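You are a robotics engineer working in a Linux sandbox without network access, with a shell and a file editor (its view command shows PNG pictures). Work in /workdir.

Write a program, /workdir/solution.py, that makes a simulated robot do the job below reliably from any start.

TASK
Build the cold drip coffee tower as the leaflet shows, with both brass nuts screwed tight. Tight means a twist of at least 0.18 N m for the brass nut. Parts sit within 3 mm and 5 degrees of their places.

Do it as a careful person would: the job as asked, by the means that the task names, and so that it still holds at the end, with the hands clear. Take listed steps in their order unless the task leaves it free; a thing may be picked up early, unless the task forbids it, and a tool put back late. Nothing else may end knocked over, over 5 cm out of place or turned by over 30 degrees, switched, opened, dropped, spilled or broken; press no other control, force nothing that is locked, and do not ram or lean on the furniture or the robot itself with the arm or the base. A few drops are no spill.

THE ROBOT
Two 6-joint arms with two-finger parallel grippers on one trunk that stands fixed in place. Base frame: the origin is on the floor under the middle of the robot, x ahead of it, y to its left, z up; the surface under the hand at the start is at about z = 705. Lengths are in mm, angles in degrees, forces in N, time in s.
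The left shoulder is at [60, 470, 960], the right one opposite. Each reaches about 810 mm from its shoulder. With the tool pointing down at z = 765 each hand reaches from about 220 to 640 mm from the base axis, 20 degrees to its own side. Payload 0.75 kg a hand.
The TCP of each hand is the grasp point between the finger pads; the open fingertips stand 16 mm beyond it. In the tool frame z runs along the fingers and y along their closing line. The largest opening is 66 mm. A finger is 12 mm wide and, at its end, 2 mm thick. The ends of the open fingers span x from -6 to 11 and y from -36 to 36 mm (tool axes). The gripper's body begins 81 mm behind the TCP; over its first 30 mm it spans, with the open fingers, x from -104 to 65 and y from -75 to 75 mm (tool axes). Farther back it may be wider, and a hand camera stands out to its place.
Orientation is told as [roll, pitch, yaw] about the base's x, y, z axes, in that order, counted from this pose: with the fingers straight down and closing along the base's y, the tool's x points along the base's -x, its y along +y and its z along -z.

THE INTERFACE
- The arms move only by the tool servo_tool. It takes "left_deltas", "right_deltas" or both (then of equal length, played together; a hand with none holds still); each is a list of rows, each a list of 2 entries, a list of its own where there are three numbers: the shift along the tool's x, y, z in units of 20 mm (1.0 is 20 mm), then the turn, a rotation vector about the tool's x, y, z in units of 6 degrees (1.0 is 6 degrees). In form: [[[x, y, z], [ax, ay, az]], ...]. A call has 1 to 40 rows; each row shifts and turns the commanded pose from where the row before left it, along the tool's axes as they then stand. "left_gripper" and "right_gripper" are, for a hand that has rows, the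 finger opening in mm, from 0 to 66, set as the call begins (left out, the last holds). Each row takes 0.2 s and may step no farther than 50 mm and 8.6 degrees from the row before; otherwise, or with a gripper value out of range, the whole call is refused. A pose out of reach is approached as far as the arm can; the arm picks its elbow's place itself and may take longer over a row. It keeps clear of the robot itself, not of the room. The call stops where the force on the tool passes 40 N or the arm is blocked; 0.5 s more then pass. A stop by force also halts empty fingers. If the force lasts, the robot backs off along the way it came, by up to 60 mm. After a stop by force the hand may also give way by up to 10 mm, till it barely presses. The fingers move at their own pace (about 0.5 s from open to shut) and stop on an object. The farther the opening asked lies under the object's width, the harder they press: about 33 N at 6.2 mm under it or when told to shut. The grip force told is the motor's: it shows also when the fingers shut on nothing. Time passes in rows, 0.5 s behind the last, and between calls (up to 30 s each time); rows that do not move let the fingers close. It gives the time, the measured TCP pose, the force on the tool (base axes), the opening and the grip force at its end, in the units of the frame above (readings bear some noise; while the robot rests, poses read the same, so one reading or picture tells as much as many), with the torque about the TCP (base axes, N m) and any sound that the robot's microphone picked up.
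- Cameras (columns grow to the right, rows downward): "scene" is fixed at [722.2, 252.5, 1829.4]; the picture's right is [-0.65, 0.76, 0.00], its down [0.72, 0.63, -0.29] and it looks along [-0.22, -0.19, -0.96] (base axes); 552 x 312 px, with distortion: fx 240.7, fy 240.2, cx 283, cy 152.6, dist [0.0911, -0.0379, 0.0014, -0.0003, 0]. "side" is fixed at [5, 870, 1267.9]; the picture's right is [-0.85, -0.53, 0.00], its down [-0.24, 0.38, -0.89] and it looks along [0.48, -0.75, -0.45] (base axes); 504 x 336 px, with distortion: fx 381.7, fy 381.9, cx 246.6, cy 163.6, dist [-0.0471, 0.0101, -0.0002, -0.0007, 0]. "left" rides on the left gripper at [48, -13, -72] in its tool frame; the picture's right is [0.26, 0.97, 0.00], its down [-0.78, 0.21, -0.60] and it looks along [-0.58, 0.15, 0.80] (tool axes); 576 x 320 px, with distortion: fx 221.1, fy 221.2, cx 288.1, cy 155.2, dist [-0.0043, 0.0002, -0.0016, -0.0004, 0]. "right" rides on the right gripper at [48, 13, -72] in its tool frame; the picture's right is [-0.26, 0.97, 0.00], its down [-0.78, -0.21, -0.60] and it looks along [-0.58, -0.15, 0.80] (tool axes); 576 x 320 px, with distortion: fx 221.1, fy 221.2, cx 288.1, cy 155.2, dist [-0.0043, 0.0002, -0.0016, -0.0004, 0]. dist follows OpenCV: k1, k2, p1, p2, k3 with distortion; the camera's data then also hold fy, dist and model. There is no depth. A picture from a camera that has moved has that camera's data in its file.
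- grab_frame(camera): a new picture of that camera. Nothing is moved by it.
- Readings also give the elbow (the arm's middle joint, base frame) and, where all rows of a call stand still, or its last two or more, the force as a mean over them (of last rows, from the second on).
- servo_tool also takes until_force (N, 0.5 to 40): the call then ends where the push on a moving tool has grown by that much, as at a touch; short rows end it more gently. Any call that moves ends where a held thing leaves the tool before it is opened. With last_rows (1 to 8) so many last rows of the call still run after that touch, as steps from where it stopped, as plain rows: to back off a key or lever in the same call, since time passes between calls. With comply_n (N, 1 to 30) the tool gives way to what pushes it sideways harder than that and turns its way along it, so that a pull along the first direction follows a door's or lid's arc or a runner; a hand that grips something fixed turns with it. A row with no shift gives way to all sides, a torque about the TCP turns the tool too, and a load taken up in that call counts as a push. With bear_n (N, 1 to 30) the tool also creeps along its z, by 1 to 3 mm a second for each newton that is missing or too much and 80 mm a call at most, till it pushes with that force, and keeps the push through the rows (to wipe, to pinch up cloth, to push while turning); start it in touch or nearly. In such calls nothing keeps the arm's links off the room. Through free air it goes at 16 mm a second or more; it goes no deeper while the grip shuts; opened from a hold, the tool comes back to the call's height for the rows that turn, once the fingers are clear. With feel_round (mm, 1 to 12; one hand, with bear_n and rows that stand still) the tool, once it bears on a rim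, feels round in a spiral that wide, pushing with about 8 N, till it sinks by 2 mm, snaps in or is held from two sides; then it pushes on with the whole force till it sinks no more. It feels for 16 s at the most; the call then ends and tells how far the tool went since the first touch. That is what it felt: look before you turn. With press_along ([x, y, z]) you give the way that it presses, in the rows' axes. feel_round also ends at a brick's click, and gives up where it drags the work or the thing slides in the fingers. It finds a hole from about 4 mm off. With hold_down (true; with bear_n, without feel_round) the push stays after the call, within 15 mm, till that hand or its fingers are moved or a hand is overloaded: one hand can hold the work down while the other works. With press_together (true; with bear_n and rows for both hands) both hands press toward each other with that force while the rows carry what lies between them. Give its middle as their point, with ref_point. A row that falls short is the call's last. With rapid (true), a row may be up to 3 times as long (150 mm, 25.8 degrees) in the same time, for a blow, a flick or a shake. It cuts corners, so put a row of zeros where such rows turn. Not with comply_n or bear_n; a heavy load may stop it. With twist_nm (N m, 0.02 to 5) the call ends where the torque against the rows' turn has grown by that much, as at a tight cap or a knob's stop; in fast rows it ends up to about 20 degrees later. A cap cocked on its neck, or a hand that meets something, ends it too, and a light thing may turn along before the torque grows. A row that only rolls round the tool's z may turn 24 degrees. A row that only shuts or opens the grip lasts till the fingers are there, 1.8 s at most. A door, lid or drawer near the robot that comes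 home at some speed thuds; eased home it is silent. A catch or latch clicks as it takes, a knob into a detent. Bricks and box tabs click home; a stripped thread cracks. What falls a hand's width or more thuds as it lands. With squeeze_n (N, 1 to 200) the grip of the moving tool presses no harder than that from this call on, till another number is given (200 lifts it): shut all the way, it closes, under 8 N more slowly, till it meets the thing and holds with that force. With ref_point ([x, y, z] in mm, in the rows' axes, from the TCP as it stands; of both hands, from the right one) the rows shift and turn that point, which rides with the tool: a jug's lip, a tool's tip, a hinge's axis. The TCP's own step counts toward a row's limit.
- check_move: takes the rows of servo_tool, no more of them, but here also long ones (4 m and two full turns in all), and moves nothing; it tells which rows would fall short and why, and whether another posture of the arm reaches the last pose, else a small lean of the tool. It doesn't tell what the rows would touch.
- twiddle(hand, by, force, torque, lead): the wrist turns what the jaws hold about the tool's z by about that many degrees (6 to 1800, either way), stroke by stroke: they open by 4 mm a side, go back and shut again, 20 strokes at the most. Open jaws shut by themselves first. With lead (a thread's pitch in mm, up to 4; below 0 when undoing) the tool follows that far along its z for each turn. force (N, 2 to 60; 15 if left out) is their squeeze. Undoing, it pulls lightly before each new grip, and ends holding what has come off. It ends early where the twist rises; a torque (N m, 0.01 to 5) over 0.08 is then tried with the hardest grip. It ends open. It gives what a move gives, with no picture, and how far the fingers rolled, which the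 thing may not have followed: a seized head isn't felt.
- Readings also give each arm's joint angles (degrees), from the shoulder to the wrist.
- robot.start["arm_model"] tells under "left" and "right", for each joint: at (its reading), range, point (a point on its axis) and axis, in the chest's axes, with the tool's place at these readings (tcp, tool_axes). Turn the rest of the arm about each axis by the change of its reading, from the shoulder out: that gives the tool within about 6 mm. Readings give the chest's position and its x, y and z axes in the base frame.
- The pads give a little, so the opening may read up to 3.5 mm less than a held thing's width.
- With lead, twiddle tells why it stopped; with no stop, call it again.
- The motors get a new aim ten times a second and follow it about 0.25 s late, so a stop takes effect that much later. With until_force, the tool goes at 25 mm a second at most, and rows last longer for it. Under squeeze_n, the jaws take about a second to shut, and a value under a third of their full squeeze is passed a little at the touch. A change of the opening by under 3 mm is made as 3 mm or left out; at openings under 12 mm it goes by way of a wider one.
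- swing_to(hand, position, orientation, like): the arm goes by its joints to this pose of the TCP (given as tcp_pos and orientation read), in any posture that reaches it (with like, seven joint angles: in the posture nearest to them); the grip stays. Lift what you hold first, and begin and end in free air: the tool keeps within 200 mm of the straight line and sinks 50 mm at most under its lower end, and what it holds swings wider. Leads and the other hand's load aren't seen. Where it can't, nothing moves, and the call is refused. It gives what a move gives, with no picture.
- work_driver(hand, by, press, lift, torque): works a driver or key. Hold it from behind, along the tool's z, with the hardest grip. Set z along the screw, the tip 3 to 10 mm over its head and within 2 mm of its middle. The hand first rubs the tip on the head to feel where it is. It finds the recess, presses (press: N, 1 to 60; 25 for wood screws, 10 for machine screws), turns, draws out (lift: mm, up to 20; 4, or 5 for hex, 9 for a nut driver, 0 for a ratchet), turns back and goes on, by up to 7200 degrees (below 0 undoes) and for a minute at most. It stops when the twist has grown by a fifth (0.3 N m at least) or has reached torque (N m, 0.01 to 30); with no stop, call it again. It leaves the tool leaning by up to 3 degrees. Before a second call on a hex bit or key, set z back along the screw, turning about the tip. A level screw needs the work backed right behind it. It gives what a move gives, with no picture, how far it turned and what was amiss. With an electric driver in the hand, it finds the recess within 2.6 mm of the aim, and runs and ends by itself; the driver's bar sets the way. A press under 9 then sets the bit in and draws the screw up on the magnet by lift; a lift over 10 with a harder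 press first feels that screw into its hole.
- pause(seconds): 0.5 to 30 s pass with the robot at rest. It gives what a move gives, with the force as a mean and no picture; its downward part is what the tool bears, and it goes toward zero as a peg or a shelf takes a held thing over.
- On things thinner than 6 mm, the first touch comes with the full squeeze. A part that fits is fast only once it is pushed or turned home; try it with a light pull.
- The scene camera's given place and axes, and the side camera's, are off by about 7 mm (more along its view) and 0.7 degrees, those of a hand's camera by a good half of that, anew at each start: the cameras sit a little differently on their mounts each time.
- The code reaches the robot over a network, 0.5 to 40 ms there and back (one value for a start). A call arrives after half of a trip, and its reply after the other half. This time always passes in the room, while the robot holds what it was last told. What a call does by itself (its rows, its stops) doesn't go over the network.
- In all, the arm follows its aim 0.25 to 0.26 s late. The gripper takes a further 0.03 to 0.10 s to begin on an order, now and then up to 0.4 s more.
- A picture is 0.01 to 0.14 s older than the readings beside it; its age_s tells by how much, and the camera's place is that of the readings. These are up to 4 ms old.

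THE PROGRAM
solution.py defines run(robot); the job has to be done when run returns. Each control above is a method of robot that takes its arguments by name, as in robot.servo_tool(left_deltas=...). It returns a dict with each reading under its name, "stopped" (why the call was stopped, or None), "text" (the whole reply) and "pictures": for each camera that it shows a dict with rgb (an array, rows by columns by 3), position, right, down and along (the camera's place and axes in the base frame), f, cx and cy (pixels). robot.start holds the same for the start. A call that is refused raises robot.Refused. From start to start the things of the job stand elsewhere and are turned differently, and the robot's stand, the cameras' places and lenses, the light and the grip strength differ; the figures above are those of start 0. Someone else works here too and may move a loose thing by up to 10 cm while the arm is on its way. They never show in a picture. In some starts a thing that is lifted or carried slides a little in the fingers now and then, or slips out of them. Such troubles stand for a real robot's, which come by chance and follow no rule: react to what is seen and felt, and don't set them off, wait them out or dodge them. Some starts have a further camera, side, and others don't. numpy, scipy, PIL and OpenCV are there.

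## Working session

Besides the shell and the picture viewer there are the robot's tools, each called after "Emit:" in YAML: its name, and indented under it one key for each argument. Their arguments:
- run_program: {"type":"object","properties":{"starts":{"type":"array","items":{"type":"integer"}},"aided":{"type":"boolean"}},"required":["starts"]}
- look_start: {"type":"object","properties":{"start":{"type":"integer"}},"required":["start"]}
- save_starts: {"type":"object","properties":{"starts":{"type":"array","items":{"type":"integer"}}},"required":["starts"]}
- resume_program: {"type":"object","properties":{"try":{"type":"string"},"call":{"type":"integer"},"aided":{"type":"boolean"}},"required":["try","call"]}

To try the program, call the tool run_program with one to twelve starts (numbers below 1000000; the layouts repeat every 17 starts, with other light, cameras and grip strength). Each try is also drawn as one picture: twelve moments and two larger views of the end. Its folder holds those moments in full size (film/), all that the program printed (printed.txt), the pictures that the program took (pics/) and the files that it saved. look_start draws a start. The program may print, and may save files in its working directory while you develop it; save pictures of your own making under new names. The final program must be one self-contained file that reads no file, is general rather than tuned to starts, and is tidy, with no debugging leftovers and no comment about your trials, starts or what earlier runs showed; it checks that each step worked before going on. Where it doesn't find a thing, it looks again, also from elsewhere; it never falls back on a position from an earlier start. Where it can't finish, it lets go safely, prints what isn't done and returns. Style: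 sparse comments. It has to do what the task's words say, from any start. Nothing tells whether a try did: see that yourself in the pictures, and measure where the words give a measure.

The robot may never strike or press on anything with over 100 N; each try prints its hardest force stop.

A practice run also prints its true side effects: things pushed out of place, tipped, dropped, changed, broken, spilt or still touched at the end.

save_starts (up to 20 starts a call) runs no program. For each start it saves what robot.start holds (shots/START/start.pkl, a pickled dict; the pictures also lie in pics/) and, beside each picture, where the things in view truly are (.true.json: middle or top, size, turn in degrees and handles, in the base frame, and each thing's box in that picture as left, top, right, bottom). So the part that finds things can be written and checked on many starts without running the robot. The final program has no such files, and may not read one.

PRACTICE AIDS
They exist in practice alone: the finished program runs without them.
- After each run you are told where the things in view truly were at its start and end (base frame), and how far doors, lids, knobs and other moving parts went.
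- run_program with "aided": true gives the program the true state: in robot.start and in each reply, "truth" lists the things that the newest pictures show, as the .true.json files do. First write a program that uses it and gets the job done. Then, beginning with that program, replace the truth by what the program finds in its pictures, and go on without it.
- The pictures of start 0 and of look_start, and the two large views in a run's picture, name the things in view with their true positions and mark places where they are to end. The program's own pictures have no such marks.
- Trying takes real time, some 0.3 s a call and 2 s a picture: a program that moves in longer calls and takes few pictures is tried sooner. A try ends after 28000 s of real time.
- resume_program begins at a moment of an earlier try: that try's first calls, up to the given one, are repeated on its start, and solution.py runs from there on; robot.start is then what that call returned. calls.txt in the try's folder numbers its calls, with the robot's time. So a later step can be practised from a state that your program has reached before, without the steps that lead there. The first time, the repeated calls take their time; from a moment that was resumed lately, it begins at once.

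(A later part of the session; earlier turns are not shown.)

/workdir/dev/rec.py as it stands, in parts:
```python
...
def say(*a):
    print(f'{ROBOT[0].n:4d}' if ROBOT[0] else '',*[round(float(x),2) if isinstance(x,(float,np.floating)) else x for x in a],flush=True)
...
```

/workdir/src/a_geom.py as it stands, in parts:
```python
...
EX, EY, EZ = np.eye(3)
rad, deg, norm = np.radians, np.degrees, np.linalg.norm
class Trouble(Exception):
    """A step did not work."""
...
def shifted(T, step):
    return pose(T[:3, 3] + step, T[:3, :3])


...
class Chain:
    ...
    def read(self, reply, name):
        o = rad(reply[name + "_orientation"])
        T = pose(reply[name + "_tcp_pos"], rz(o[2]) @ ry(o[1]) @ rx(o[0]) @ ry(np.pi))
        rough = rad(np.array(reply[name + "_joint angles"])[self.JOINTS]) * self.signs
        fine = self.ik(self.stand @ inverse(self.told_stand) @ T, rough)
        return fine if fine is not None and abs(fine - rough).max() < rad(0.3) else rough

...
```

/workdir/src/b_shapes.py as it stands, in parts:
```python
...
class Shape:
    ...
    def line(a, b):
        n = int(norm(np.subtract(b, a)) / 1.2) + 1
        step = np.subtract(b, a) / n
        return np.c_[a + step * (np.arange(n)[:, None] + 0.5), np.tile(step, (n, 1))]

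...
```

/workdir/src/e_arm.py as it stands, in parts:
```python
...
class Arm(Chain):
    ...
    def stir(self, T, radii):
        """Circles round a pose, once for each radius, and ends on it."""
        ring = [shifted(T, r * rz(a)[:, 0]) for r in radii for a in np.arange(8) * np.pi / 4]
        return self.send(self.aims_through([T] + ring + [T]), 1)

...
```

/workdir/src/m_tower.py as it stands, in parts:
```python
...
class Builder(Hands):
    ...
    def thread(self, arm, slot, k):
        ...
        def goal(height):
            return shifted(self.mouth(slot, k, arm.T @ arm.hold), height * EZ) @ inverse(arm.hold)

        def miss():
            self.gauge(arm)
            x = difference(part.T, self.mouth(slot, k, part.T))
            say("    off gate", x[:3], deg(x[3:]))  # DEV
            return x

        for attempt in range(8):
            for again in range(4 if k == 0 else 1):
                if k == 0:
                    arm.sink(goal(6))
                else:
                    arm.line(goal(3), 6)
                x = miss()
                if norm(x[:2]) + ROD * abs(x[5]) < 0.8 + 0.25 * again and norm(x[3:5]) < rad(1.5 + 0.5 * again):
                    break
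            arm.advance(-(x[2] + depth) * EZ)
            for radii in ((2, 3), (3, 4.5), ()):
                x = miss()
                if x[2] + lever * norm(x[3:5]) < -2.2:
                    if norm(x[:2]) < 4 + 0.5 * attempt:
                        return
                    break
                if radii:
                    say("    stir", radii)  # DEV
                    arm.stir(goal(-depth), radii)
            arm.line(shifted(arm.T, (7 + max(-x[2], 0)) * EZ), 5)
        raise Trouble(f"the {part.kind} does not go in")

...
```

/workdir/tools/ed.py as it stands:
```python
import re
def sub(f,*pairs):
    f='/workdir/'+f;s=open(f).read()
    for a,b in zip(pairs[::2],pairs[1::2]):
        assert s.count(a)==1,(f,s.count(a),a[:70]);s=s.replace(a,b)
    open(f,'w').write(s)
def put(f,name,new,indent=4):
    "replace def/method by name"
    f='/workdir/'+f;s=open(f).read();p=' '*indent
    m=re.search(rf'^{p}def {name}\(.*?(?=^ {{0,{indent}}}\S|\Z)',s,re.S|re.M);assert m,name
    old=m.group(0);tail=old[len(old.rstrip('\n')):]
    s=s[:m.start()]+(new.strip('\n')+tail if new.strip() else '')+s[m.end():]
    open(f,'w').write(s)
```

```bash
cd /workdir && python - <<'EOF'
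exec(open('tools/ed.py').read())
sub('src/m_tower.py','''                x = miss()
                if x[2] + lever * norm(x[3:5]) < -2.2:
                    if norm(x[:2]) < 4 + 0.5 * attempt:
                        return
                    break
                if radii:
                    say("    stir", radii)  # DEV
                    arm.stir(goal(-depth), radii)
            arm.line(shifted(arm.T, (7 + max(-x[2], 0)) * EZ), 5)
''','''                x = miss()
                sunk = x[2] + lever * norm(x[3:5]) < min(0.6 * attempt - 2.2, -1)
                if sunk and norm(x[:2]) < 4 + 0.5 * attempt:
                    return
                if sunk or not radii or norm(x[3:5]) > rad(15):
                    break
                say("    stir", radii)  # DEV
                arm.stir(goal(-depth), radii)
            arm.line(shifted(arm.T, (7 + max(-x[2], 0)) * EZ), 5)
            if norm(x[3:5]) > rad(15):
                self.goal = None
                raise Trouble(f"the {part.kind} has turned in the fingers")
''')
EOF
cat src/a_geom.py src/b_shapes.py
```

```text
"""Builds the cold drip coffee tower with two arms, guided by the hand cameras."""
import collections
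import contextlib
import copy
import functools
import itertools

import cv2
import numpy as np
from scipy.ndimage import distance_transform_edt, map_coordinates
from scipy.sparse.csgraph import dijkstra
from scipy.spatial import ConvexHull
from scipy.spatial.distance import cdist

cv2.setNumThreads(1)

TABLE = 705.0
EX, EY, EZ = np.eye(3)
rad, deg, norm = np.radians, np.degrees, np.linalg.norm


class Trouble(Exception):
    """A step did not work."""


MISHAPS = (Trouble, ValueError, cv2.error)


# ---------------------------------------------------------------- geometry

def unit(v):
    return v / np.maximum(norm(v, axis=-1, keepdims=True), 1e-12)


def rot(vector):
    return cv2.Rodrigues(np.asarray(vector, float))[0]


def rotvec(R):
    v = np.array([R[2, 1] - R[1, 2], R[0, 2] - R[2, 0], R[1, 0] - R[0, 1]]) / 2
    sine, cosine = norm(v), (np.trace(R) - 1) / 2
    if cosine < -0.99:
        return cv2.Rodrigues(np.ascontiguousarray(R))[0].ravel()
    return v * np.arctan2(sine, cosine) / max(sine, 1e-12)


def rx(a):
    c, s = np.cos(a), np.sin(a)
    return np.array([[1, 0, 0], [0, c, -s], [0, s, c]])


def ry(a):
    c, s = np.cos(a), np.sin(a)
    return np.array([[c, 0, s], [0, 1, 0], [-s, 0, c]])


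def rz(a):
    c, s = np.cos(a), np.sin(a)
    return np.array([[c, -s, 0], [s, c, 0], [0, 0, 1]])


def squared_up(R):
    u, _, v = np.linalg.svd(np.asarray(R, float))
    return u @ v


def pose(p=(0, 0, 0), R=np.eye(3)):
    T = np.eye(4)
    T[:3, :3], T[:3, 3] = R, p
    return T


def inverse(T):
    return pose(-T[:3, :3].T @ T[:3, 3], T[:3, :3].T)


def apply(T, points):
    return np.asarray(points, float) @ T[:3, :3].T + T[:3, 3]


def shifted(T, step):
    return pose(T[:3, 3] + step, T[:3, :3])


def nudged(T, x):
    """T shifted by x[:3] and turned about its own origin by x[3:], both in the outer axes."""
    return pose(T[:3, 3] + x[:3], rot(x[3:]) @ T[:3, :3])


def difference(A, B):
    """The nudge that takes B to A."""
    return np.r_[A[:3, 3] - B[:3, 3], rotvec(A[:3, :3] @ B[:3, :3].T)]


def angle(a, b):
    return np.arccos(np.clip(unit(a) @ unit(b), -1, 1))


def turn_onto(a, b):
    axis = np.cross(a, b)
    if norm(axis) < 1e-9:
        axis = np.cross(a, EX if abs(a[0]) < 0.9 else EY)
    return rot(unit(axis) * angle(a, b))


def spin(a):
    return pose(R=rz(a))


def levelled(T):
    """The pose stood upright about its origin."""
    return pose(T[:3, 3], turn_onto(T[:3, 2], EZ) @ T[:3, :3])


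def wrap(a):
    return (a + np.pi) % (2 * np.pi) - np.pi


def cross_matrices(v):
    o = np.zeros(len(v))
    return np.stack([o, -v[:, 2], v[:, 1], v[:, 2], o, -v[:, 0], -v[:, 1], v[:, 0], o], 1).reshape(-1, 3, 3)


def camera_pose(picture):
    return pose(picture["position"], squared_up(np.array([picture[k] for k in ("right", "down", "along")]).T))


# ---------------------------------------------------------------- kinematics

class Chain:
    """One arm's kinematics. Angles are radians, signed alike for both arms."""

    JOINTS = [0, 1, 3, 4, 5, 6]

    def __init__(self, start, name):
        model = start["arm_model"][name]
        chest = np.round(start["chest position"])
        points = np.array(model["point"])[self.JOINTS] + chest
        flip = np.sign(model["axis"][0][2])
        self.signs = np.array([flip, 1, 1, flip, 1, flip])
        self.limits = rad(np.array(model["range"])[self.JOINTS])
        at = rad(np.array(model["at"])[self.JOINTS]) * self.signs
        tool = pose(model["tcp"] + chest, squared_up(np.array(model["tool_axes"]).T))
        self.told_stand = self.stand = pose(points[1])
        upper = (rz(at[0]) @ ry(at[1])).T @ (points[2] - points[1])
        self.upper, self.bend = norm(upper), np.arctan2(upper[0], upper[2])
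        self.fore = norm(points[4] - points[2])
        self.hand = norm(tool[:3, 3] - points[4])
        self.told_mount = inverse(tool) @ camera_pose(start["pictures"][name])
        self.mount = self.told_mount.copy()
        self.offsets = np.zeros(6)

    @property
    def shoulder(self):
        return self.stand[:3, 3]

    def links(self, q):
        """Tool pose, joint axes and a point on each axis."""
        waist = self.stand[:3, :3] @ rz(q[0])
        elbow = self.shoulder + self.upper * waist @ ry(q[1] + self.bend)[:, 2]
        fore = waist @ ry(q[1] + q[2])
        wrist = elbow + self.fore * fore[:, 2]
        rolled = fore @ rz(q[3])
        R = rolled @ ry(q[4]) @ rz(q[5])
        axes = np.array([waist[:, 2], waist[:, 1], waist[:, 1], fore[:, 2], rolled[:, 1], R[:, 2]])
        points = np.array([self.shoulder, self.shoulder, elbow, wrist, wrist, wrist])
        return pose(wrist + self.hand * R[:, 2], R), axes, points

    def fk(self, q):
        return self.links(q)[0]

    def jacobian(self, q, point=None):
        T, axes, points = self.links(q)
        return np.r_[np.cross(axes, (T[:3, 3] if point is None else point) - points).T, axes.T]

    def ik(self, T, near=None):
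        """The elbow-up posture for a tool pose, or None out of reach."""
        w = (T[:3, 3] - self.hand * T[:3, 2] - self.shoulder) @ self.stand[:3, :3]
        d = norm(w)
        if not abs(self.upper - self.fore) + 1 < d < self.upper + self.fore - 0.01:
            return None
        q0, slope = np.arctan2(w[1], w[0]), np.arctan2(np.hypot(w[0], w[1]), w[2])
        upper = slope - np.arccos((self.upper ** 2 + d * d - self.fore ** 2) / (2 * self.upper * d))
        fore = slope + np.arccos((self.fore ** 2 + d * d - self.upper ** 2) / (2 * self.fore * d))
        M = (self.stand[:3, :3] @ rz(q0) @ ry(fore)).T @ T[:3, :3]
        q = np.array([q0, upper - self.bend, fore - upper + self.bend, np.arctan2(M[1, 2], M[0, 2]),
                      np.arccos(np.clip(M[2, 2], -1, 1)), np.arctan2(M[2, 1], -M[2, 0])])
        if near is not None and abs(wrap(q[3] - near[3])) > np.pi / 2:
            q[3:] = wrap(q[3] + np.pi), -q[4], wrap(q[5] + np.pi)
        return q

    def slack(self, q):
        """How far the posture stays from the joint limits, the stretched elbow and the straight wrist."""
        told = q - self.offsets
        return min((told - self.limits[:, 0]).min(), (self.limits[:, 1] - told).min(),
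                   q[2] - self.bend - rad(14), q[4] - rad(14), rad(115) - abs(q[3]))

    def read(self, reply, name):
        o = rad(reply[name + "_orientation"])
        T = pose(reply[name + "_tcp_pos"], rz(o[2]) @ ry(o[1]) @ rx(o[0]) @ ry(np.pi))
        rough = rad(np.array(reply[name + "_joint angles"])[self.JOINTS]) * self.signs
        fine = self.ik(self.stand @ inverse(self.told_stand) @ T, rough)
        return fine if fine is not None and abs(fine - rough).max() < rad(0.3) else rough

    def camera(self, told):
        return self.fk(told + self.offsets) @ self.mount


# ---------------------------------------------------------------- shapes

class Shape:
    """A rigid thing of upright tubes (r_in, r_out, z0, z1[, x]) and plates (dx, dy, z0, z1, holes as (x, r))."""

    def __init__(self, tubes=(), plates=(), wires=(), rings=()):
        self.tubes = np.array([(*t, 0)[:5] for t in tubes], float).reshape(-1, 5)
        self.plates = plates
        rings = list(rings) + [(r, z, t[4]) for t in self.tubes for r in t[:2] for z in t[2:4] if r > 0]
        lines = list(wires)
        for dx, dy, z0, z1, holes in plates:
            rings += [(r, z, x) for x, r in holes for z in (z0, z1)]
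            corners = itertools.product((-dx, dx), (-dy, dy), (z0, z1))
            lines += [(a, b) for a, b in itertools.combinations(corners, 2) if np.count_nonzero(np.subtract(a, b)) == 1]
        self.rings = [ring for ring in rings if rings.count(ring) == 1]
        pieces = []
        for r, z, x in self.rings:
            a = np.linspace(0, 2 * np.pi, int(max(24, r * 5)), endpoint=False)
            out = np.c_[np.cos(a), np.sin(a), 0 * a]
            pieces.append(np.c_[r * out + [x, 0, z], np.cross(EZ, out) * r * a[1]])
        pieces += [self.line(a, b) for a, b in lines]
        self.fixed = np.vstack(pieces)
        self.corners = self.fixed[ConvexHull(self.fixed[:, :3], qhull_options="QJ").vertices, :3]
        low, high = self.fixed[:, :3].min(0), self.fixed[:, :3].max(0)
        self.middle, self.height = (low + high) / 2, high[2]
        self.radius = norm(self.fixed[:, :3] - self.middle, axis=1).max()

    @staticmethod
    def line(a, b):
        n = int(norm(np.subtract(b, a)) / 1.2) + 1
        step = np.subtract(b, a) / n
        return np.c_[a + step * (np.arange(n)[:, None] + 0.5), np.tile(step, (n, 1))]

    def edges(self, eye):
        """Points on the edges and outlines seen from the eye, each with the step to its neighbour."""
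        pieces = [self.fixed]
        for _, r, z0, z1, x in self.tubes:
            away = np.hypot(eye[0] - x, eye[1])
            if away > r * 1.02:
                for a in np.arctan2(eye[1], eye[0] - x) + np.array([1, -1]) * np.arccos(r / away):
                    u, v = x + r * np.cos(a), r * np.sin(a)
                    pieces.append(self.line((u, v, z0), (u, v, z1)))
        both = np.vstack(pieces)
        return both[:, :3], both[:, 3:]

    def blocks(self, points, eye, skin=0.25):
        """Which of the straight ways from the points to the eye pass through the thing."""
        d = eye - points
        d = np.where(abs(d) < 1e-6, 1e-6, d)
        hit = np.zeros(len(points), bool)
        for r0, r1, z0, z1, x in self.tubes:
            t = np.clip((np.array([[z0 + skin], [z1 - skin]]) - points[:, 2]) / d[:, 2], 0, 1)
            p, a = points[:, :2] - [x, 0], (d[:, :2] ** 2).sum(1)
            b, c = (p * d[:, :2]).sum(1), (p * p).sum(1)
            nearest = np.clip(-b / a, t.min(0), t.max(0))
            hit |= ((t[0] != t[1]) & ((a * nearest + 2 * b) * nearest + c < (r1 - skin) ** 2)
                    & (((a * t + 2 * b) * t + c).max(0) > (r0 + skin) ** 2))
        for dx, dy, z0, z1, holes in self.plates:
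            box = np.array([[[skin - dx, skin - dy, z0 + skin]], [[dx - skin, dy - skin, z1 - skin]]])
            t = (box - points) / d
            t = np.clip([t.min(0).max(1), t.max(0).min(1)], 0, 1)
            inside = t[0] < t[1]
            ends = points[:, :2] + t[:, :, None] * d[:, :2]
            for x, r in holes:
                inside &= norm(ends - [x, 0], axis=2).max(0) > r + skin
            hit |= inside
        return hit

    def distance(self, points):
        x, y, z = points.T
        least = np.full(len(points), np.inf)
        for r0, r1, z0, z1, at in self.tubes:
            r = np.hypot(x - at, y)
            least = np.minimum(least, outside(np.maximum(r - r1, r0 - r) if r0 else r - r1, np.maximum(z0 - z, z - z1)))
        for dx, dy, z0, z1, holes in self.plates:
            flat = outside(abs(x) - dx, abs(y) - dy)
            for at, r in holes:
                flat = np.maximum(flat, r - np.hypot(x - at, y))
            least = np.minimum(least, outside(flat, np.maximum(z0 - z, z - z1)))
        return least

    def balls(self):
        """Balls (x, y, z, r) that roughly make up the outside."""
        balls = [filled(-dx, dx, -dy, dy, z0, z1, 6) for dx, dy, z0, z1, _ in self.plates]
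        for _, r, z0, z1, x in self.tubes:
            small = min(r, 5, (z1 - z0) / 2 + 1)
            turns = np.linspace(0, 2 * np.pi, int((r - small) * 0.8) + 1, endpoint=False)
            balls.append([(x + (r - small) * np.cos(a), (r - small) * np.sin(a), z, small)
                          for z in spread(z0, z1, small, 2.5) for a in turns])
        return np.vstack(balls)


class Hull:
    """A convex shape that only hides things."""

    def __init__(self, corners, skin=1.5):
        self.planes = ConvexHull(corners).equations - [0, 0, 0, skin]
        self.middle = np.mean(corners, axis=0)
        self.radius = norm(corners - self.middle, axis=1).max() + 2 * skin

    def blocks(self, points, eye):
        rate = (eye - points) @ self.planes[:, :3].T + 1e-9
        t = -(points @ self.planes[:, :3].T + self.planes[:, 3]) / rate
        return np.where(rate < 0, t, 0).max(1).clip(0) < np.where(rate > 0, t, 1).min(1).clip(max=1)


def outside(a, b):
    return np.hypot(np.maximum(a, 0), np.maximum(b, 0)) + np.minimum(np.maximum(a, b), 0)


def spread(a, b, r, pitch=1.3):
    if b - a <= 2 * r:
        return [(a + b) / 2]
    return np.linspace(a + 0.9 * r, b - 0.9 * r, int((b - a - 1.8 * r) / (pitch * r)) + 2)


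def filled(x0, x1, y0, y1, z0, z1, r):
    return np.array(list(itertools.product(spread(x0, x1, r), spread(y0, y1, r), spread(z0, z1, r), [r])))


class Body:
    """A shape at a pose."""

    def __init__(self, kind, T, shape=None):
        self.kind, self.shape, self.T = kind, shape or SHAPES[kind], T
        self.score, self.seen = 0.0, 0

    @property
    def middle(self):
        return apply(self.T, self.shape.middle)

    @property
    def tilt(self):
        return angle(self.T[:3, 2], EZ)

    def blocks(self, points, eye):
        d = eye - points
        t = np.clip(((self.middle - points) * d).sum(1) / (d * d).sum(1), 0, 1)
        near = norm(points + t[:, None] * d - self.middle, axis=1) < self.shape.radius
        if near.any():
            back = inverse(self.T)
            near[near] = self.shape.blocks(apply(back, points[near]), apply(back, eye))
        return near


ROD = 75.0
SHAPES = {
    "base": Shape([t + (x,) for x in (-ROD, ROD) for t in ((0, 7, 25, 105), (0, 4, 105, 223))],
                  [(100, 60, 0, 25, [])], rings=[(30, 25, 0)]),
    "jar": Shape([(0, 28.5, 0, 3), (26.3, 28.5, 3, 62)]),
    "strainer": Shape([(0, 24.7, 0, 2), (21.8, 24.7, 2, 7), (21.8, 29, 7, 17)]),
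    "shelf": Shape(plates=[(95, 27, 0, 10, [(0, 17.5), (-ROD, 5.5), (ROD, 5.5)])]),
    "cup": Shape([(3, 16.3, 0, 16), (3, 27, 16, 19.5), (24.7, 27, 19.5, 64)]),
    "filter": Shape([(0, 23, 0, 3), (0, 4, 3, 66)]),
    "spreader": Shape([(4.8, 23.3, 0, 6), (4.8, 27, 6, 15)]),
    "sleeve": Shape([(4.8, 9, 0, 84)]),
    "nut": Shape([(4.2, 8.3, 0, 5), (4.2, 14, 5, 16)]),
    "tank": Shape([(4, 16.3, 0, 14), (4, 28.5, 14, 17), (26.2, 28.5, 17, 74)]),
    "valve": Shape([(0, 4, 0, 22), (0, 7, 22, 26), (0, 3.5, 26, 79.5), (0, 6.5, 79.5, 100)]),
    "lid": Shape([(7.4, 24.8, 0, 5.7), (7.4, 28.5, 5.7, 15)]),
    "board": Shape(plates=[(122.5, 170, 0, 9, [])]),
}
SOCKETS = {"sleeve": Shape([(0, 14, 0, 9)]), "valve": Shape([(0, 9, 0, 20)])}

FINGER_EDGES = np.array([[(13.01, 11.32, -7.11), (8.99, 2.95, 12.47)], [(8.39, 0.16, 15.86), (0.16, 0.07, 15.56)],
                         [(-3.11, 0.46, 11.17), (-10.16, 2.38, -8.98)]])


def finger_pieces(opening):
    tip = [(x, y, 16) for x in (-1.5, 9) for y in (0, 2.5)]
    mid = [(x, y, -33) for x in (-19, 18) for y in (6, 22)]
    bump = [(x, y, z) for x, z in ((17, -33), (26, -42), (26, -52), (-24, -52), (-19, -33)) for y in (6, 26)]
    root = [(x, y, z) for x in (-24, 19) for y in (6, 26) for z in (-52, -81)]
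    return [(np.array(p, float) + [0, opening / 2, 0]) * [1, side, 1] for side in (1, -1) for p in (tip + mid, bump, root)]
```

```bash
cd /workdir && cat src/c_view.py src/d_fit.py src/d_locate.py
```

```text
# ---------------------------------------------------------------- pictures and self-calibration

PLAY = rad([0.03, 0.03, 0.03, 0.06, 0.05, 0.12])
# How far an arm's joint zeros, camera mount and stand may be off.
ERRORS = np.r_[rad([0.8, 0.4, 0.4, 2.5, 2, 2]), 3, 3, 3.5, rad([0.3] * 3), 5, 3, 1, rad([0.25, 0.25, 0.01])]


class View:
    """An undistorted picture of a hand camera, with the fingers masked out."""

    def __init__(self, picture, chain, told, opening):
        self.K = np.array([[picture["f"], 0, picture["cx"]], [0, picture.get("fy", picture["f"]), picture["cy"]],
                           [0, 0, 1]])
        rgb = np.ascontiguousarray(picture["rgb"], np.uint8)
        self.size = rgb.shape[1::-1]
        maps = cv2.initUndistortRectifyMap(self.K, np.array(picture.get("dist", np.zeros(5))), None, self.K,
                                           self.size, cv2.CV_32FC1)
        self.rgb = cv2.remap(rgb, *maps, cv2.INTER_CUBIC, borderMode=cv2.BORDER_REPLICATE)
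        self.smooth = cv2.GaussianBlur(self.rgb.astype(np.float32), (0, 0), 0.5)
        self.grain = 3 + 1.2 * np.median(norm(self.smooth[::4, 2:] - self.smooth[::4, :-2], axis=2)) / 2
        self.chain, self.told, self.opening = chain, told, opening
        self.play, self.hidden, self.ridges = np.zeros(6), [], None
        self.locate()

    def locate(self):
        self.T = self.fitted = self.chain.camera(self.told + self.play)
        self.tool = self.T @ inverse(self.chain.mount)
        self.free = np.zeros(self.size[::-1], np.uint8)
        self.free[2:-2, 2:-2] = 1
        for corners in finger_pieces(self.opening):
            self.paint(self.free, apply(self.tool, corners), 0)
        self.free = cv2.erode(self.free, np.ones((7, 7), np.uint8))

    def paint(self, mask, corners, value):
        """Fills the outline of a convex body."""
        c = apply(inverse(self.T), corners)
        front, back = c[c[:, 2] > 5], c[c[:, 2] <= 5]
        if len(front):
            cuts = [a + (b - a) * (a[2] - 5) / (a[2] - b[2]) for a in front for b in back]
            uv = np.vstack([front] + cuts) @ self.K.T
            hull = cv2.convexHull(np.clip(uv[:, :2] / uv[:, 2:], -2e4, 2e4).round().astype(np.int32))
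            cv2.fillConvexPoly(mask, hull, value)

    def project(self, points, T=None):
        T = self.T if T is None else T
        c = (points - T[:3, 3]) @ T[:3, :3]
        depth = np.maximum(c[..., 2], 1e-3)
        return c[..., :2] / depth[..., None] * self.K[[0, 1], [0, 1]] + self.K[:2, 2], depth

    def rays(self, uv):
        return np.c_[uv, np.ones(len(uv))] @ np.linalg.inv(self.K).T @ self.T[:3, :3].T

    def sees(self, uv):
        u = np.clip(uv[..., 0] + 0.5, 0, self.size[0] - 1).astype(int)
        v = np.clip(uv[..., 1] + 0.5, 0, self.size[1] - 1).astype(int)
        return self.free[v, u] > 0

    def joint_map(self):
        return self.chain.jacobian(self.told + self.play + self.chain.offsets, self.T[:3, 3])


def table_features(view, step=1.3, half=420):
    """SIFT features of the picture laid flat on the table: pixels, places and descriptors."""
    middle = view.T[:3, 3] + view.T[:3, 2] * 200
    axis = np.arange(-half, half, step)
    grid = np.stack([*np.meshgrid(middle[0] + axis, middle[1] + axis), np.full((len(axis),) * 2, TABLE)], -1)
    uv, depth = view.project(grid)
    usable = view.sees(uv) & (depth > 50) & (norm(grid - view.T[:3, 3], axis=-1) < 620) & (grid[..., 0] > 170)
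    tint = cv2.remap(cv2.GaussianBlur(view.smooth, (0, 0), 2), uv.astype(np.float32), None, cv2.INTER_LINEAR)
    usable &= tint[..., 0] - tint[..., 2] > 0.07 * tint.sum(2)
    grey = cv2.GaussianBlur(view.rgb.astype(np.float32).sum(2), (0, 0), 0.5)
    flat = cv2.remap(np.log(grey + 60), uv.astype(np.float32), None, cv2.INTER_CUBIC, borderMode=cv2.BORDER_REPLICATE)
    flat = np.uint8(128 + 127 * np.tanh(7 * (flat - cv2.GaussianBlur(flat, (0, 0), 10))))
    sift = cv2.SIFT_create(1500, contrastThreshold=0.02, edgeThreshold=14, enable_precise_upscale=True)
    spots = {k.pt: k for k in sift.detect(flat, cv2.erode(usable.astype(np.uint8), np.ones((11, 11))))}
    for k in spots.values():
        k.angle = 0
    keys, words = sift.compute(flat, list(spots.values()))
    if len(keys) < 10:
        return None
    places = np.array([k.pt for k in keys]) * step - half + middle[:2]
    pixels = view.project(np.c_[places, np.full(len(places), TABLE)])[0]
    return pixels, places, np.sqrt(words / (words.sum(1, keepdims=True) + 1e-6))


def table_matches(views):
    """Matched pixels for each pair of views, and which of them surely lie on the table, not the floor."""
    features = [table_features(v) for v in views]
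    matches = []
    for (i, a), (j, b) in itertools.combinations([f for f in enumerate(features) if f[1]], 2):
        near = (abs(a[1][:, None, 0] - b[1][:, 0]) < 110) & (abs(a[1][:, None, 1] - b[1][:, 1]) < 110)
        gap = np.sqrt(np.maximum(2 - 2 * (a[2] @ b[2].T) * near, 0))
        best, two = gap.argmin(1), np.partition(gap, 1, axis=1)[:, :2]
        mine = np.flatnonzero((two[:, 0] < 0.85 * two[:, 1]) & (gap.argmin(0)[best] == np.arange(len(best))))
        here, there = a[1][mine], b[1][best[mine]]
        sure = (abs((here + there) / 2 - [540, -80]) < [180, 610]).all(1)
        agree = cv2.findHomography(here[sure], there[sure], cv2.RANSAC, 1.8)[1] if sure.sum() >= 10 else None
        sure[sure] = agree is not None and agree.sum() >= 9 and agree.ravel() > 0
        if len(mine) >= 8:
            matches.append((i, j, a[0][mine], b[0][best[mine]], sure))
    return matches


def on_table(view, uv, height):
    """Where pixels meet the table, how that moves with the camera and the table, and its covariance."""
    d = view.rays(uv)
    reach = (height - view.T[2, 3]) / d[:, 2]
    along = (np.eye(3) - d[:, :, None] / d[:, 2, None, None] * EZ)[:, :2]
    slope = np.concatenate([along, -along @ cross_matrices(d * reach[:, None])], 2)
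    blur = along @ view.T[:3, :2] * (0.5 * reach / view.K[0, 0])[:, None, None]
    return view.T[:2, 3] + d[:, :2] * reach[:, None], slope, d[:, :2] / d[:, 2:], blur @ blur.transpose(0, 2, 1)


def own_fingers(views):
    """The median of one camera's pictures, in which only its fingers stay sharp, and their edges."""
    view = copy.copy(views[0])
    view.smooth, view.free = np.median([v.smooth for v in views], axis=0), np.ones_like(view.free)
    edges = FINGER_EDGES + [0, view.opening / 2, 0]
    return view, Body("fingers", np.eye(4), Shape(wires=np.vstack([edges, edges * [1, -1, 1]])))


def finger_terms(view, fingers, reach):
    """The normal equations that the fingers' edges give for the camera's mount."""
    mount = view.chain.mount
    points, uv, normal, slope = outline(fingers, view, mount, [])
    places, strengths = crossings(view, uv, normal, reach)
    J = np.c_[slope, np.cross(points - mount[:3, 3], slope)]
    w = 2 * strengths[:, 0] / (1 + (4 * places[:, 0] / reach) ** 2)
    return J.T * w @ J, J.T * w @ places[:, 0]


def calibrate(chains, views):
    """Finds the arms' errors from the table's grain; gives the matches per view."""
    matches = table_matches(views)
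    fingers = [own_fingers([v for v in views if v.chain is chain]) for chain in chains]
    n, first = len(views), 18 * len(chains)
    sigma = np.r_[np.tile(ERRORS, len(chains)), np.tile(PLAY, n), 1.5]
    x = np.zeros(len(sigma))
    for turn in range(17):
        H, g, counts = np.zeros((6 * n + 1,) * 2), np.zeros(6 * n + 1), np.zeros(n, int)
        for i, j, a, b, sure in matches:
            if turn < 9 and not sure.any():
                continue
            A, B = on_table(views[i], a, TABLE + x[-1]), on_table(views[j], b, TABLE + x[-1])
            white = np.linalg.inv(np.linalg.cholesky(A[3] + B[3]))
            r = (white @ (A[0] - B[0])[:, :, None])[:, :, 0]
            J = white @ np.concatenate([A[1], -B[1], (A[2] - B[2])[:, :, None]], 2)
            miss = norm(r, axis=1)
            w = np.repeat((sure | (turn >= 9)) * (1 + (miss / max(1.5, 120 * 0.6 ** turn)) ** 2) ** -2 / 4, 2)
            J, cols = J.reshape(-1, 13), np.r_[6 * i:6 * i + 6, 6 * j:6 * j + 6, 6 * n]
            H[np.ix_(cols, cols)] += J.T * w @ J
            g[cols] += J.T * w @ r.ravel()
            counts[[i, j]] += (miss < 2).sum()
        G = np.zeros((6 * n + 1, len(x)))
        G[-1, -1] = 1
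        for i, view in enumerate(views):
            rows, k = slice(6 * i, 6 * i + 6), 18 * chains.index(view.chain)
            G[rows, k:k + 6] = G[rows, first + 6 * i:first + 6 * i + 6] = view.joint_map()
            G[rows, k + 6:k + 12] = np.kron(np.eye(2), view.tool[:3, :3])
            G[rows, k + 12:k + 18] = np.eye(6)
            G[6 * i:6 * i + 3, k + 15:k + 18] = cross_matrices((view.chain.shoulder - view.T[:3, 3])[None])[0]
        H, g = G.T @ H @ G + np.diag(sigma ** -2), G.T @ g + x / sigma ** 2
        for k, own in enumerate(fingers if turn > 9 else []):
            mount = slice(18 * k + 6, 18 * k + 12)
            terms = finger_terms(*own, max(3, 49 - 3.5 * turn))
            H[mount, mount] += terms[0]
            g[mount] += terms[1]
        x -= np.linalg.solve(H, g)
        for chain, (zeros, mount, stand) in zip(chains, x[:first].reshape(-1, 3, 6).copy()):
            chain.offsets, chain.mount, chain.stand = zeros, nudged(chain.told_mount, mount), nudged(chain.told_stand, stand)
        for i, view in enumerate(views):
            view.play = x[first + 6 * i:first + 6 * i + 6].copy()
            view.locate()
    calibrate.info = (x, np.sqrt(np.diag(np.linalg.inv(H))))  # DEV
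    return counts


# ---------------------------------------------------------------- fitting shapes to picture edges

SWAY = rad([0.15, 0.15, 0.15, 0.2, 0.2, 0.4])
DICE = np.random.default_rng(0)


def freedom(bodies, shift, turn, axes=np.eye(3), pivot=None):
    """How bodies may be off together (mm and degrees, one sigma), as twists about each one's origin."""
    pivot = bodies[0].middle if pivot is None else pivot
    turns, used = axes * rad(turn), np.r_[shift, turn] > 0
    return {b: np.block([[axes * shift, np.cross(turns.T, b.T[:3, 3] - pivot).T], [np.zeros((3, 3)), turns]])[:, used]
            for b in bodies}


def outline(body, view, T, blockers, gap=3.0):
    """The body's visible edge points: places, pixels, normals and how they move per millimetre."""
    points, steps = body.shape.edges(apply(inverse(body.T), T[:3, 3]))
    points, steps = apply(body.T, points), steps @ body.T[:3, :3].T
    uv, depth = view.project(points, T)
    along = view.project(points + steps * 0.1, T)[0] - uv
    keep = view.sees(uv) & (depth > 15)
    keep &= np.diff(np.cumsum(keep * np.minimum(10 * norm(along, axis=1), gap)) // gap, prepend=0) > 0
    for other in blockers:
        keep[keep] = ~other.blocks(points[keep], T[:3, 3])
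    uv, normal = uv[keep], unit(along[keep])[:, ::-1] * [1, -1]
    slope = np.c_[normal * view.K[[0, 1], [0, 1]], -((uv - view.K[:2, 2]) * normal).sum(1)] / depth[keep, None]
    return points[keep], uv, normal, slope @ T[:3, :3].T


def crossings(view, uv, normal, reach):
    """The strongest picture edges along each normal: offsets in pixels and strengths from 0 to 1."""
    offsets = np.arange(-reach - 1.5, reach + 1.6, 0.5)
    across = normal[:, ::-1] * [1, -1]
    at = uv[:, None, None] + offsets[:, None] * normal[:, None, None] + \
        np.array([-1.5, 0, 1.5])[:, None, None] * across[:, None, None]
    strip = cv2.remap(view.smooth, at.reshape(len(uv), -1, 2).astype(np.float32), None, cv2.INTER_CUBIC,
                      borderMode=cv2.BORDER_REPLICATE).reshape(len(uv), 3, -1, 3)
    change = strip[:, :, 3:] - strip[:, :, :-3]
    g = norm(change.mean(1), axis=2) / 1.5
    askew = norm(change[:, 0] - change[:, 2], axis=2) / 3
    a, b, c = g[:, :-2], g[:, 1:-1], g[:, 2:]
    place = offsets[2:-3] + 0.25 + 0.25 * (a - c) / np.minimum(a - 2 * b + c, -1e-6)
    strength = b * b / (b * b + view.grain ** 2 + 3 * askew[:, 1:-1] ** 2)
    strength *= (b > a) & (b >= c) & view.sees(at[:, 1, 2:-3])
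    top = np.argsort(-strength, axis=1)[:, :2 + int(reach // 3)]
    return np.take_along_axis(place, top, 1), np.take_along_axis(strength, top, 1)


def snap(d, places, strengths, width):
    pull = strengths * np.exp(-0.5 * ((places - d[..., None]) / width) ** 2)
    return pull.max(-1), places[np.arange(len(places)), pull.argmax(-1)]


def settle(J, places, strengths, x0, starts, widths):
    """Moves each start to the nearest good agreement of edges and prior; gives the best and its covariance."""
    x, eye = starts, np.eye(J.shape[1])
    for width in widths:
        pull, target = snap(x @ J.T, places, strengths, width)
        weighted = (pull ** 2 / (pull + 0.15) / (1.5 * width) ** 2)[:, None, :] * J.T
        H = weighted @ J + eye
        x = np.linalg.solve(H, weighted @ target[:, :, None] - x0[:, None])[:, :, 0]
    best = np.argmax(snap(x @ J.T, places, strengths, widths[-1])[0].sum(1) - 0.7 * ((x + x0) ** 2).sum(1))
    return x[best], np.linalg.inv(H[best])


def promising(J, places, strengths, x0, reach, keep=14):
    """Draws poses from the prior and keeps those that lie on most edges."""
    steps = np.arange(-reach - 2, reach + 3, dtype=np.float32)
    table = snap(np.tile(steps[:, None], len(J)), places, strengths, 2.0)[0]
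    table[[0, -1]] = table.mean()
    x = DICE.normal(size=(2400, J.shape[1])) * DICE.uniform(0.3, 1.3, (2400, 1))
    x[0] = 0
    for spread in (0.2, 0):
        index = np.clip(x @ J.T + reach + 2.5, 0, len(steps) - 1).astype(int)
        merit = table[index, np.arange(len(J))].sum(1) - 0.7 * ((x + x0) ** 2).sum(1)
        x = x[np.argsort(-merit)[:60]]
        if spread:
            x = np.vstack([x] + [x + DICE.normal(size=x.shape) * spread for _ in range(15)])
    return x[:keep]


def fit(freedoms, views, others=(), reach=10, fixed=(), gap=3.0):
    """Fits bodies to the views within their freedoms; all but the fixed views may sway a little.

    Each body gets its score (the share of its edges found), the number of edge points seen and its covariance.
    Gives the score of all together.
    """
    ends = np.cumsum([0] + [next(iter(f.values())).shape[1] for f in freedoms] + [6 * (v not in fixed) for v in views])
    n, x, modes = ends[len(freedoms)], np.zeros(ends[-1]), {}
    for k, group in enumerate(freedoms):
        for body, twists in group.items():
            modes.setdefault(body, np.zeros((6, len(x))))[:, ends[k]:ends[k + 1]] = twists
            body.score, body.seen, body.spread = 0.0, 0, np.eye(6) * 1e4
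    sways = [np.zeros((6, len(x))) for _ in views]
    for k, (view, sway) in enumerate(zip(views, sways), len(freedoms)):
        if view not in fixed:
            sway[:, ends[k]:ends[k + 1]] = view.joint_map() * SWAY
    origins, blockers = {b: b.T for b in modes}, list(modes) + [b for b in others if b not in modes]
    for stage, span in enumerate((reach, 4, 3)):
        found, cameras = [], [nudged(view.T, sway @ x) for view, sway in zip(views, sways)]
        for (i, body), (view, sway, T) in itertools.product(enumerate(modes), zip(views, sways, cameras)):
            points, uv, normal, slope = outline(body, view, T, blockers + view.hidden, gap * (1.5 if span > 4 else 1))
            if len(uv) > 3:
                J = np.c_[slope, np.cross(points - body.T[:3, 3], slope)] @ modes[body] \
                    - np.c_[slope, np.cross(points - T[:3, 3], slope)] @ sway
                found.append((J, *crossings(view, uv, normal, span), np.full(len(uv), i)))
        if not found:
            return 0.0
        J, places, strengths, owner = map(np.concatenate, zip(*found))
        if span > 4:
            few = slice(None, None, len(J) // 500 + 1)
            part = J[few, :n], places[few], strengths[few], x[:n]
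            x[:n] += settle(*part, promising(*part, span), (2.5, 2, 1.5, 1.2))[0]
        else:
            step, cover = settle(J, places, strengths, x, np.zeros((1, len(x))),
                                 (1.6, 1.3, 1, 0.8) if stage < 2 else (0.9, 0.7, 0.6))
            x += step
            pull = snap(J @ step, places, strengths, 0.9)[0]
            for i, (body, twists) in enumerate(modes.items()):
                body.seen = int((owner == i).sum())
                body.score = pull[owner == i].sum() / (body.seen + 5)
                body.spread = twists @ cover @ twists.T
        for body, twists in modes.items():
            body.T = nudged(origins[body], twists @ x)
    for view, sway in zip(views, sways):
        view.fitted = nudged(view.T, sway @ x)
    return pull.sum() / (len(pull) + 5)


# ---------------------------------------------------------------- searching for a pose

def ridges(view):
    """How much each pixel stands out as an edge, for eight directions of its normal."""
    if view.ridges is None:
        dx, dy = (cv2.Sobel(view.smooth, -1, 1 - k, k, ksize=1, scale=0.5) for k in (0, 1))
        xx, xy, yy = (dx * dx).sum(2), (dx * dy).sum(2), (dy * dy).sum(2)
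        maps = []
        for a in np.arange(8) * np.pi / 8:
            across = np.float32(xx * np.cos(a) ** 2 + xy * np.sin(2 * a) + yy * np.sin(a) ** 2)
            edge = np.float32(across / (across + view.grain ** 2 + 3 * (xx + yy - across)))
            maps.append(cv2.GaussianBlur(edge, (0, 0), 0.6) - cv2.GaussianBlur(edge, (0, 0), 4))
        view.ridges = np.int8(np.clip(maps, -1, 1) * 120) * np.int8(view.free)
    return view.ridges


def sweep(bodies, views, others, offsets):
    """The offset at which the bodies' outlines lie best on edges, with its merit."""
    total, count = np.zeros(len(offsets)), 20
    for view, body in itertools.product(views, bodies):
        _, uv, normal, _ = outline(body, view, view.T, bodies + others + view.hidden, 4.5)
        shifts = view.project(body.middle + offsets)[0] - view.project(body.middle)[0]
        u, v = (np.clip(np.float32(uv[:, k] + 0.5) + np.float32(shifts[:, k, None]), 0, view.size[k] - 1).astype(np.int32)
                for k in (0, 1))
        direction = np.round(np.arctan2(normal[:, 1], normal[:, 0]) * 8 / np.pi).astype(int) % 8
        total += ridges(view)[direction, v, u].sum(1) / 120
        count += len(uv)
    return total.max() / count ** 0.75, offsets[total.argmax()]


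def lattice(half, step, heights=(0,)):
    axis = np.arange(-(half // step), half // step + 1) * step
    return np.array(list(itertools.product(axis, axis, heights)), float)


def best_views(views, point, count):
    """The nearest views that show a point."""
    probes = point + lattice(20, 20)
    showing = [(norm(v.T[:3, 3] - point) / share, v) for v in views
               if (share := v.sees(v.project(probes)[0]).mean()) > 0.3]
    return [v for _, v in sorted(showing, key=lambda s: s[0])[:count]]


def leanings(*tilts):
    """Orientations tilted by these angles toward all sides."""
    return [rz(a) @ ry(rad(tilt)) for tilt in tilts
            for a in np.linspace(0, 2 * np.pi, max(1, round(26 * np.sin(rad(tilt)))), endpoint=False)]


def resting(kind, place, R):
    """The part with its middle over a place and its lowest point level with it."""
    shape = SHAPES[kind]
    return pose([*(place[:2] - R[:2] @ shape.middle), place[2] - (shape.corners @ R[2]).min()], R)


def lowest(body):
    return apply(body.T, body.shape.corners)[:, 2].min()


def near(body, others):
    return [b for b in others if b.kind != "board" and norm((b.middle - body.middle)[:2]) < 90 + b.shape.radius]


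def locate(kind, place, turns, views, others, half=12):
    """The part that fits the views best near a place, in one of these orientations or close to it."""
    views = best_views(views, place + 25 * EZ, 9)
    others = near(Body(kind, resting(kind, place, turns[0])), others)
    offsets, trials = lattice(half, 2, (0, 4.5, 9)), []
    for R in turns:
        body = Body(kind, resting(kind, place, R))
        merit, offset = sweep([body], views[:6], others, offsets)
        trials.append((merit, shifted(body.T, offset)))
    found = [Body(kind, T) for _, T in sorted(trials, key=lambda t: -t[0])[:3]]
    turn = {"shelf": (6, 1.5, 2), "base": (0.2, 0.2, 2), "board": (0.1, 0.1, 1.5)}.get(kind, (5, 5, 0))
    for body in found:
        fit([freedom([body], (2, 2, 2), turn, body.T[:3, :3])], views, others, 6, views)
        afloat = max(abs(lowest(body) - place[2] - 4.5) - 7, 0)
        evidence = body.seen ** 1.1 / (body.seen + min(1.8 * body.shape.radius, 90))
        body.merit = body.score * evidence - 0.02 * afloat - 0.05 * (body.tilt > 1)
    return max(found, key=lambda b: b.merit)
```

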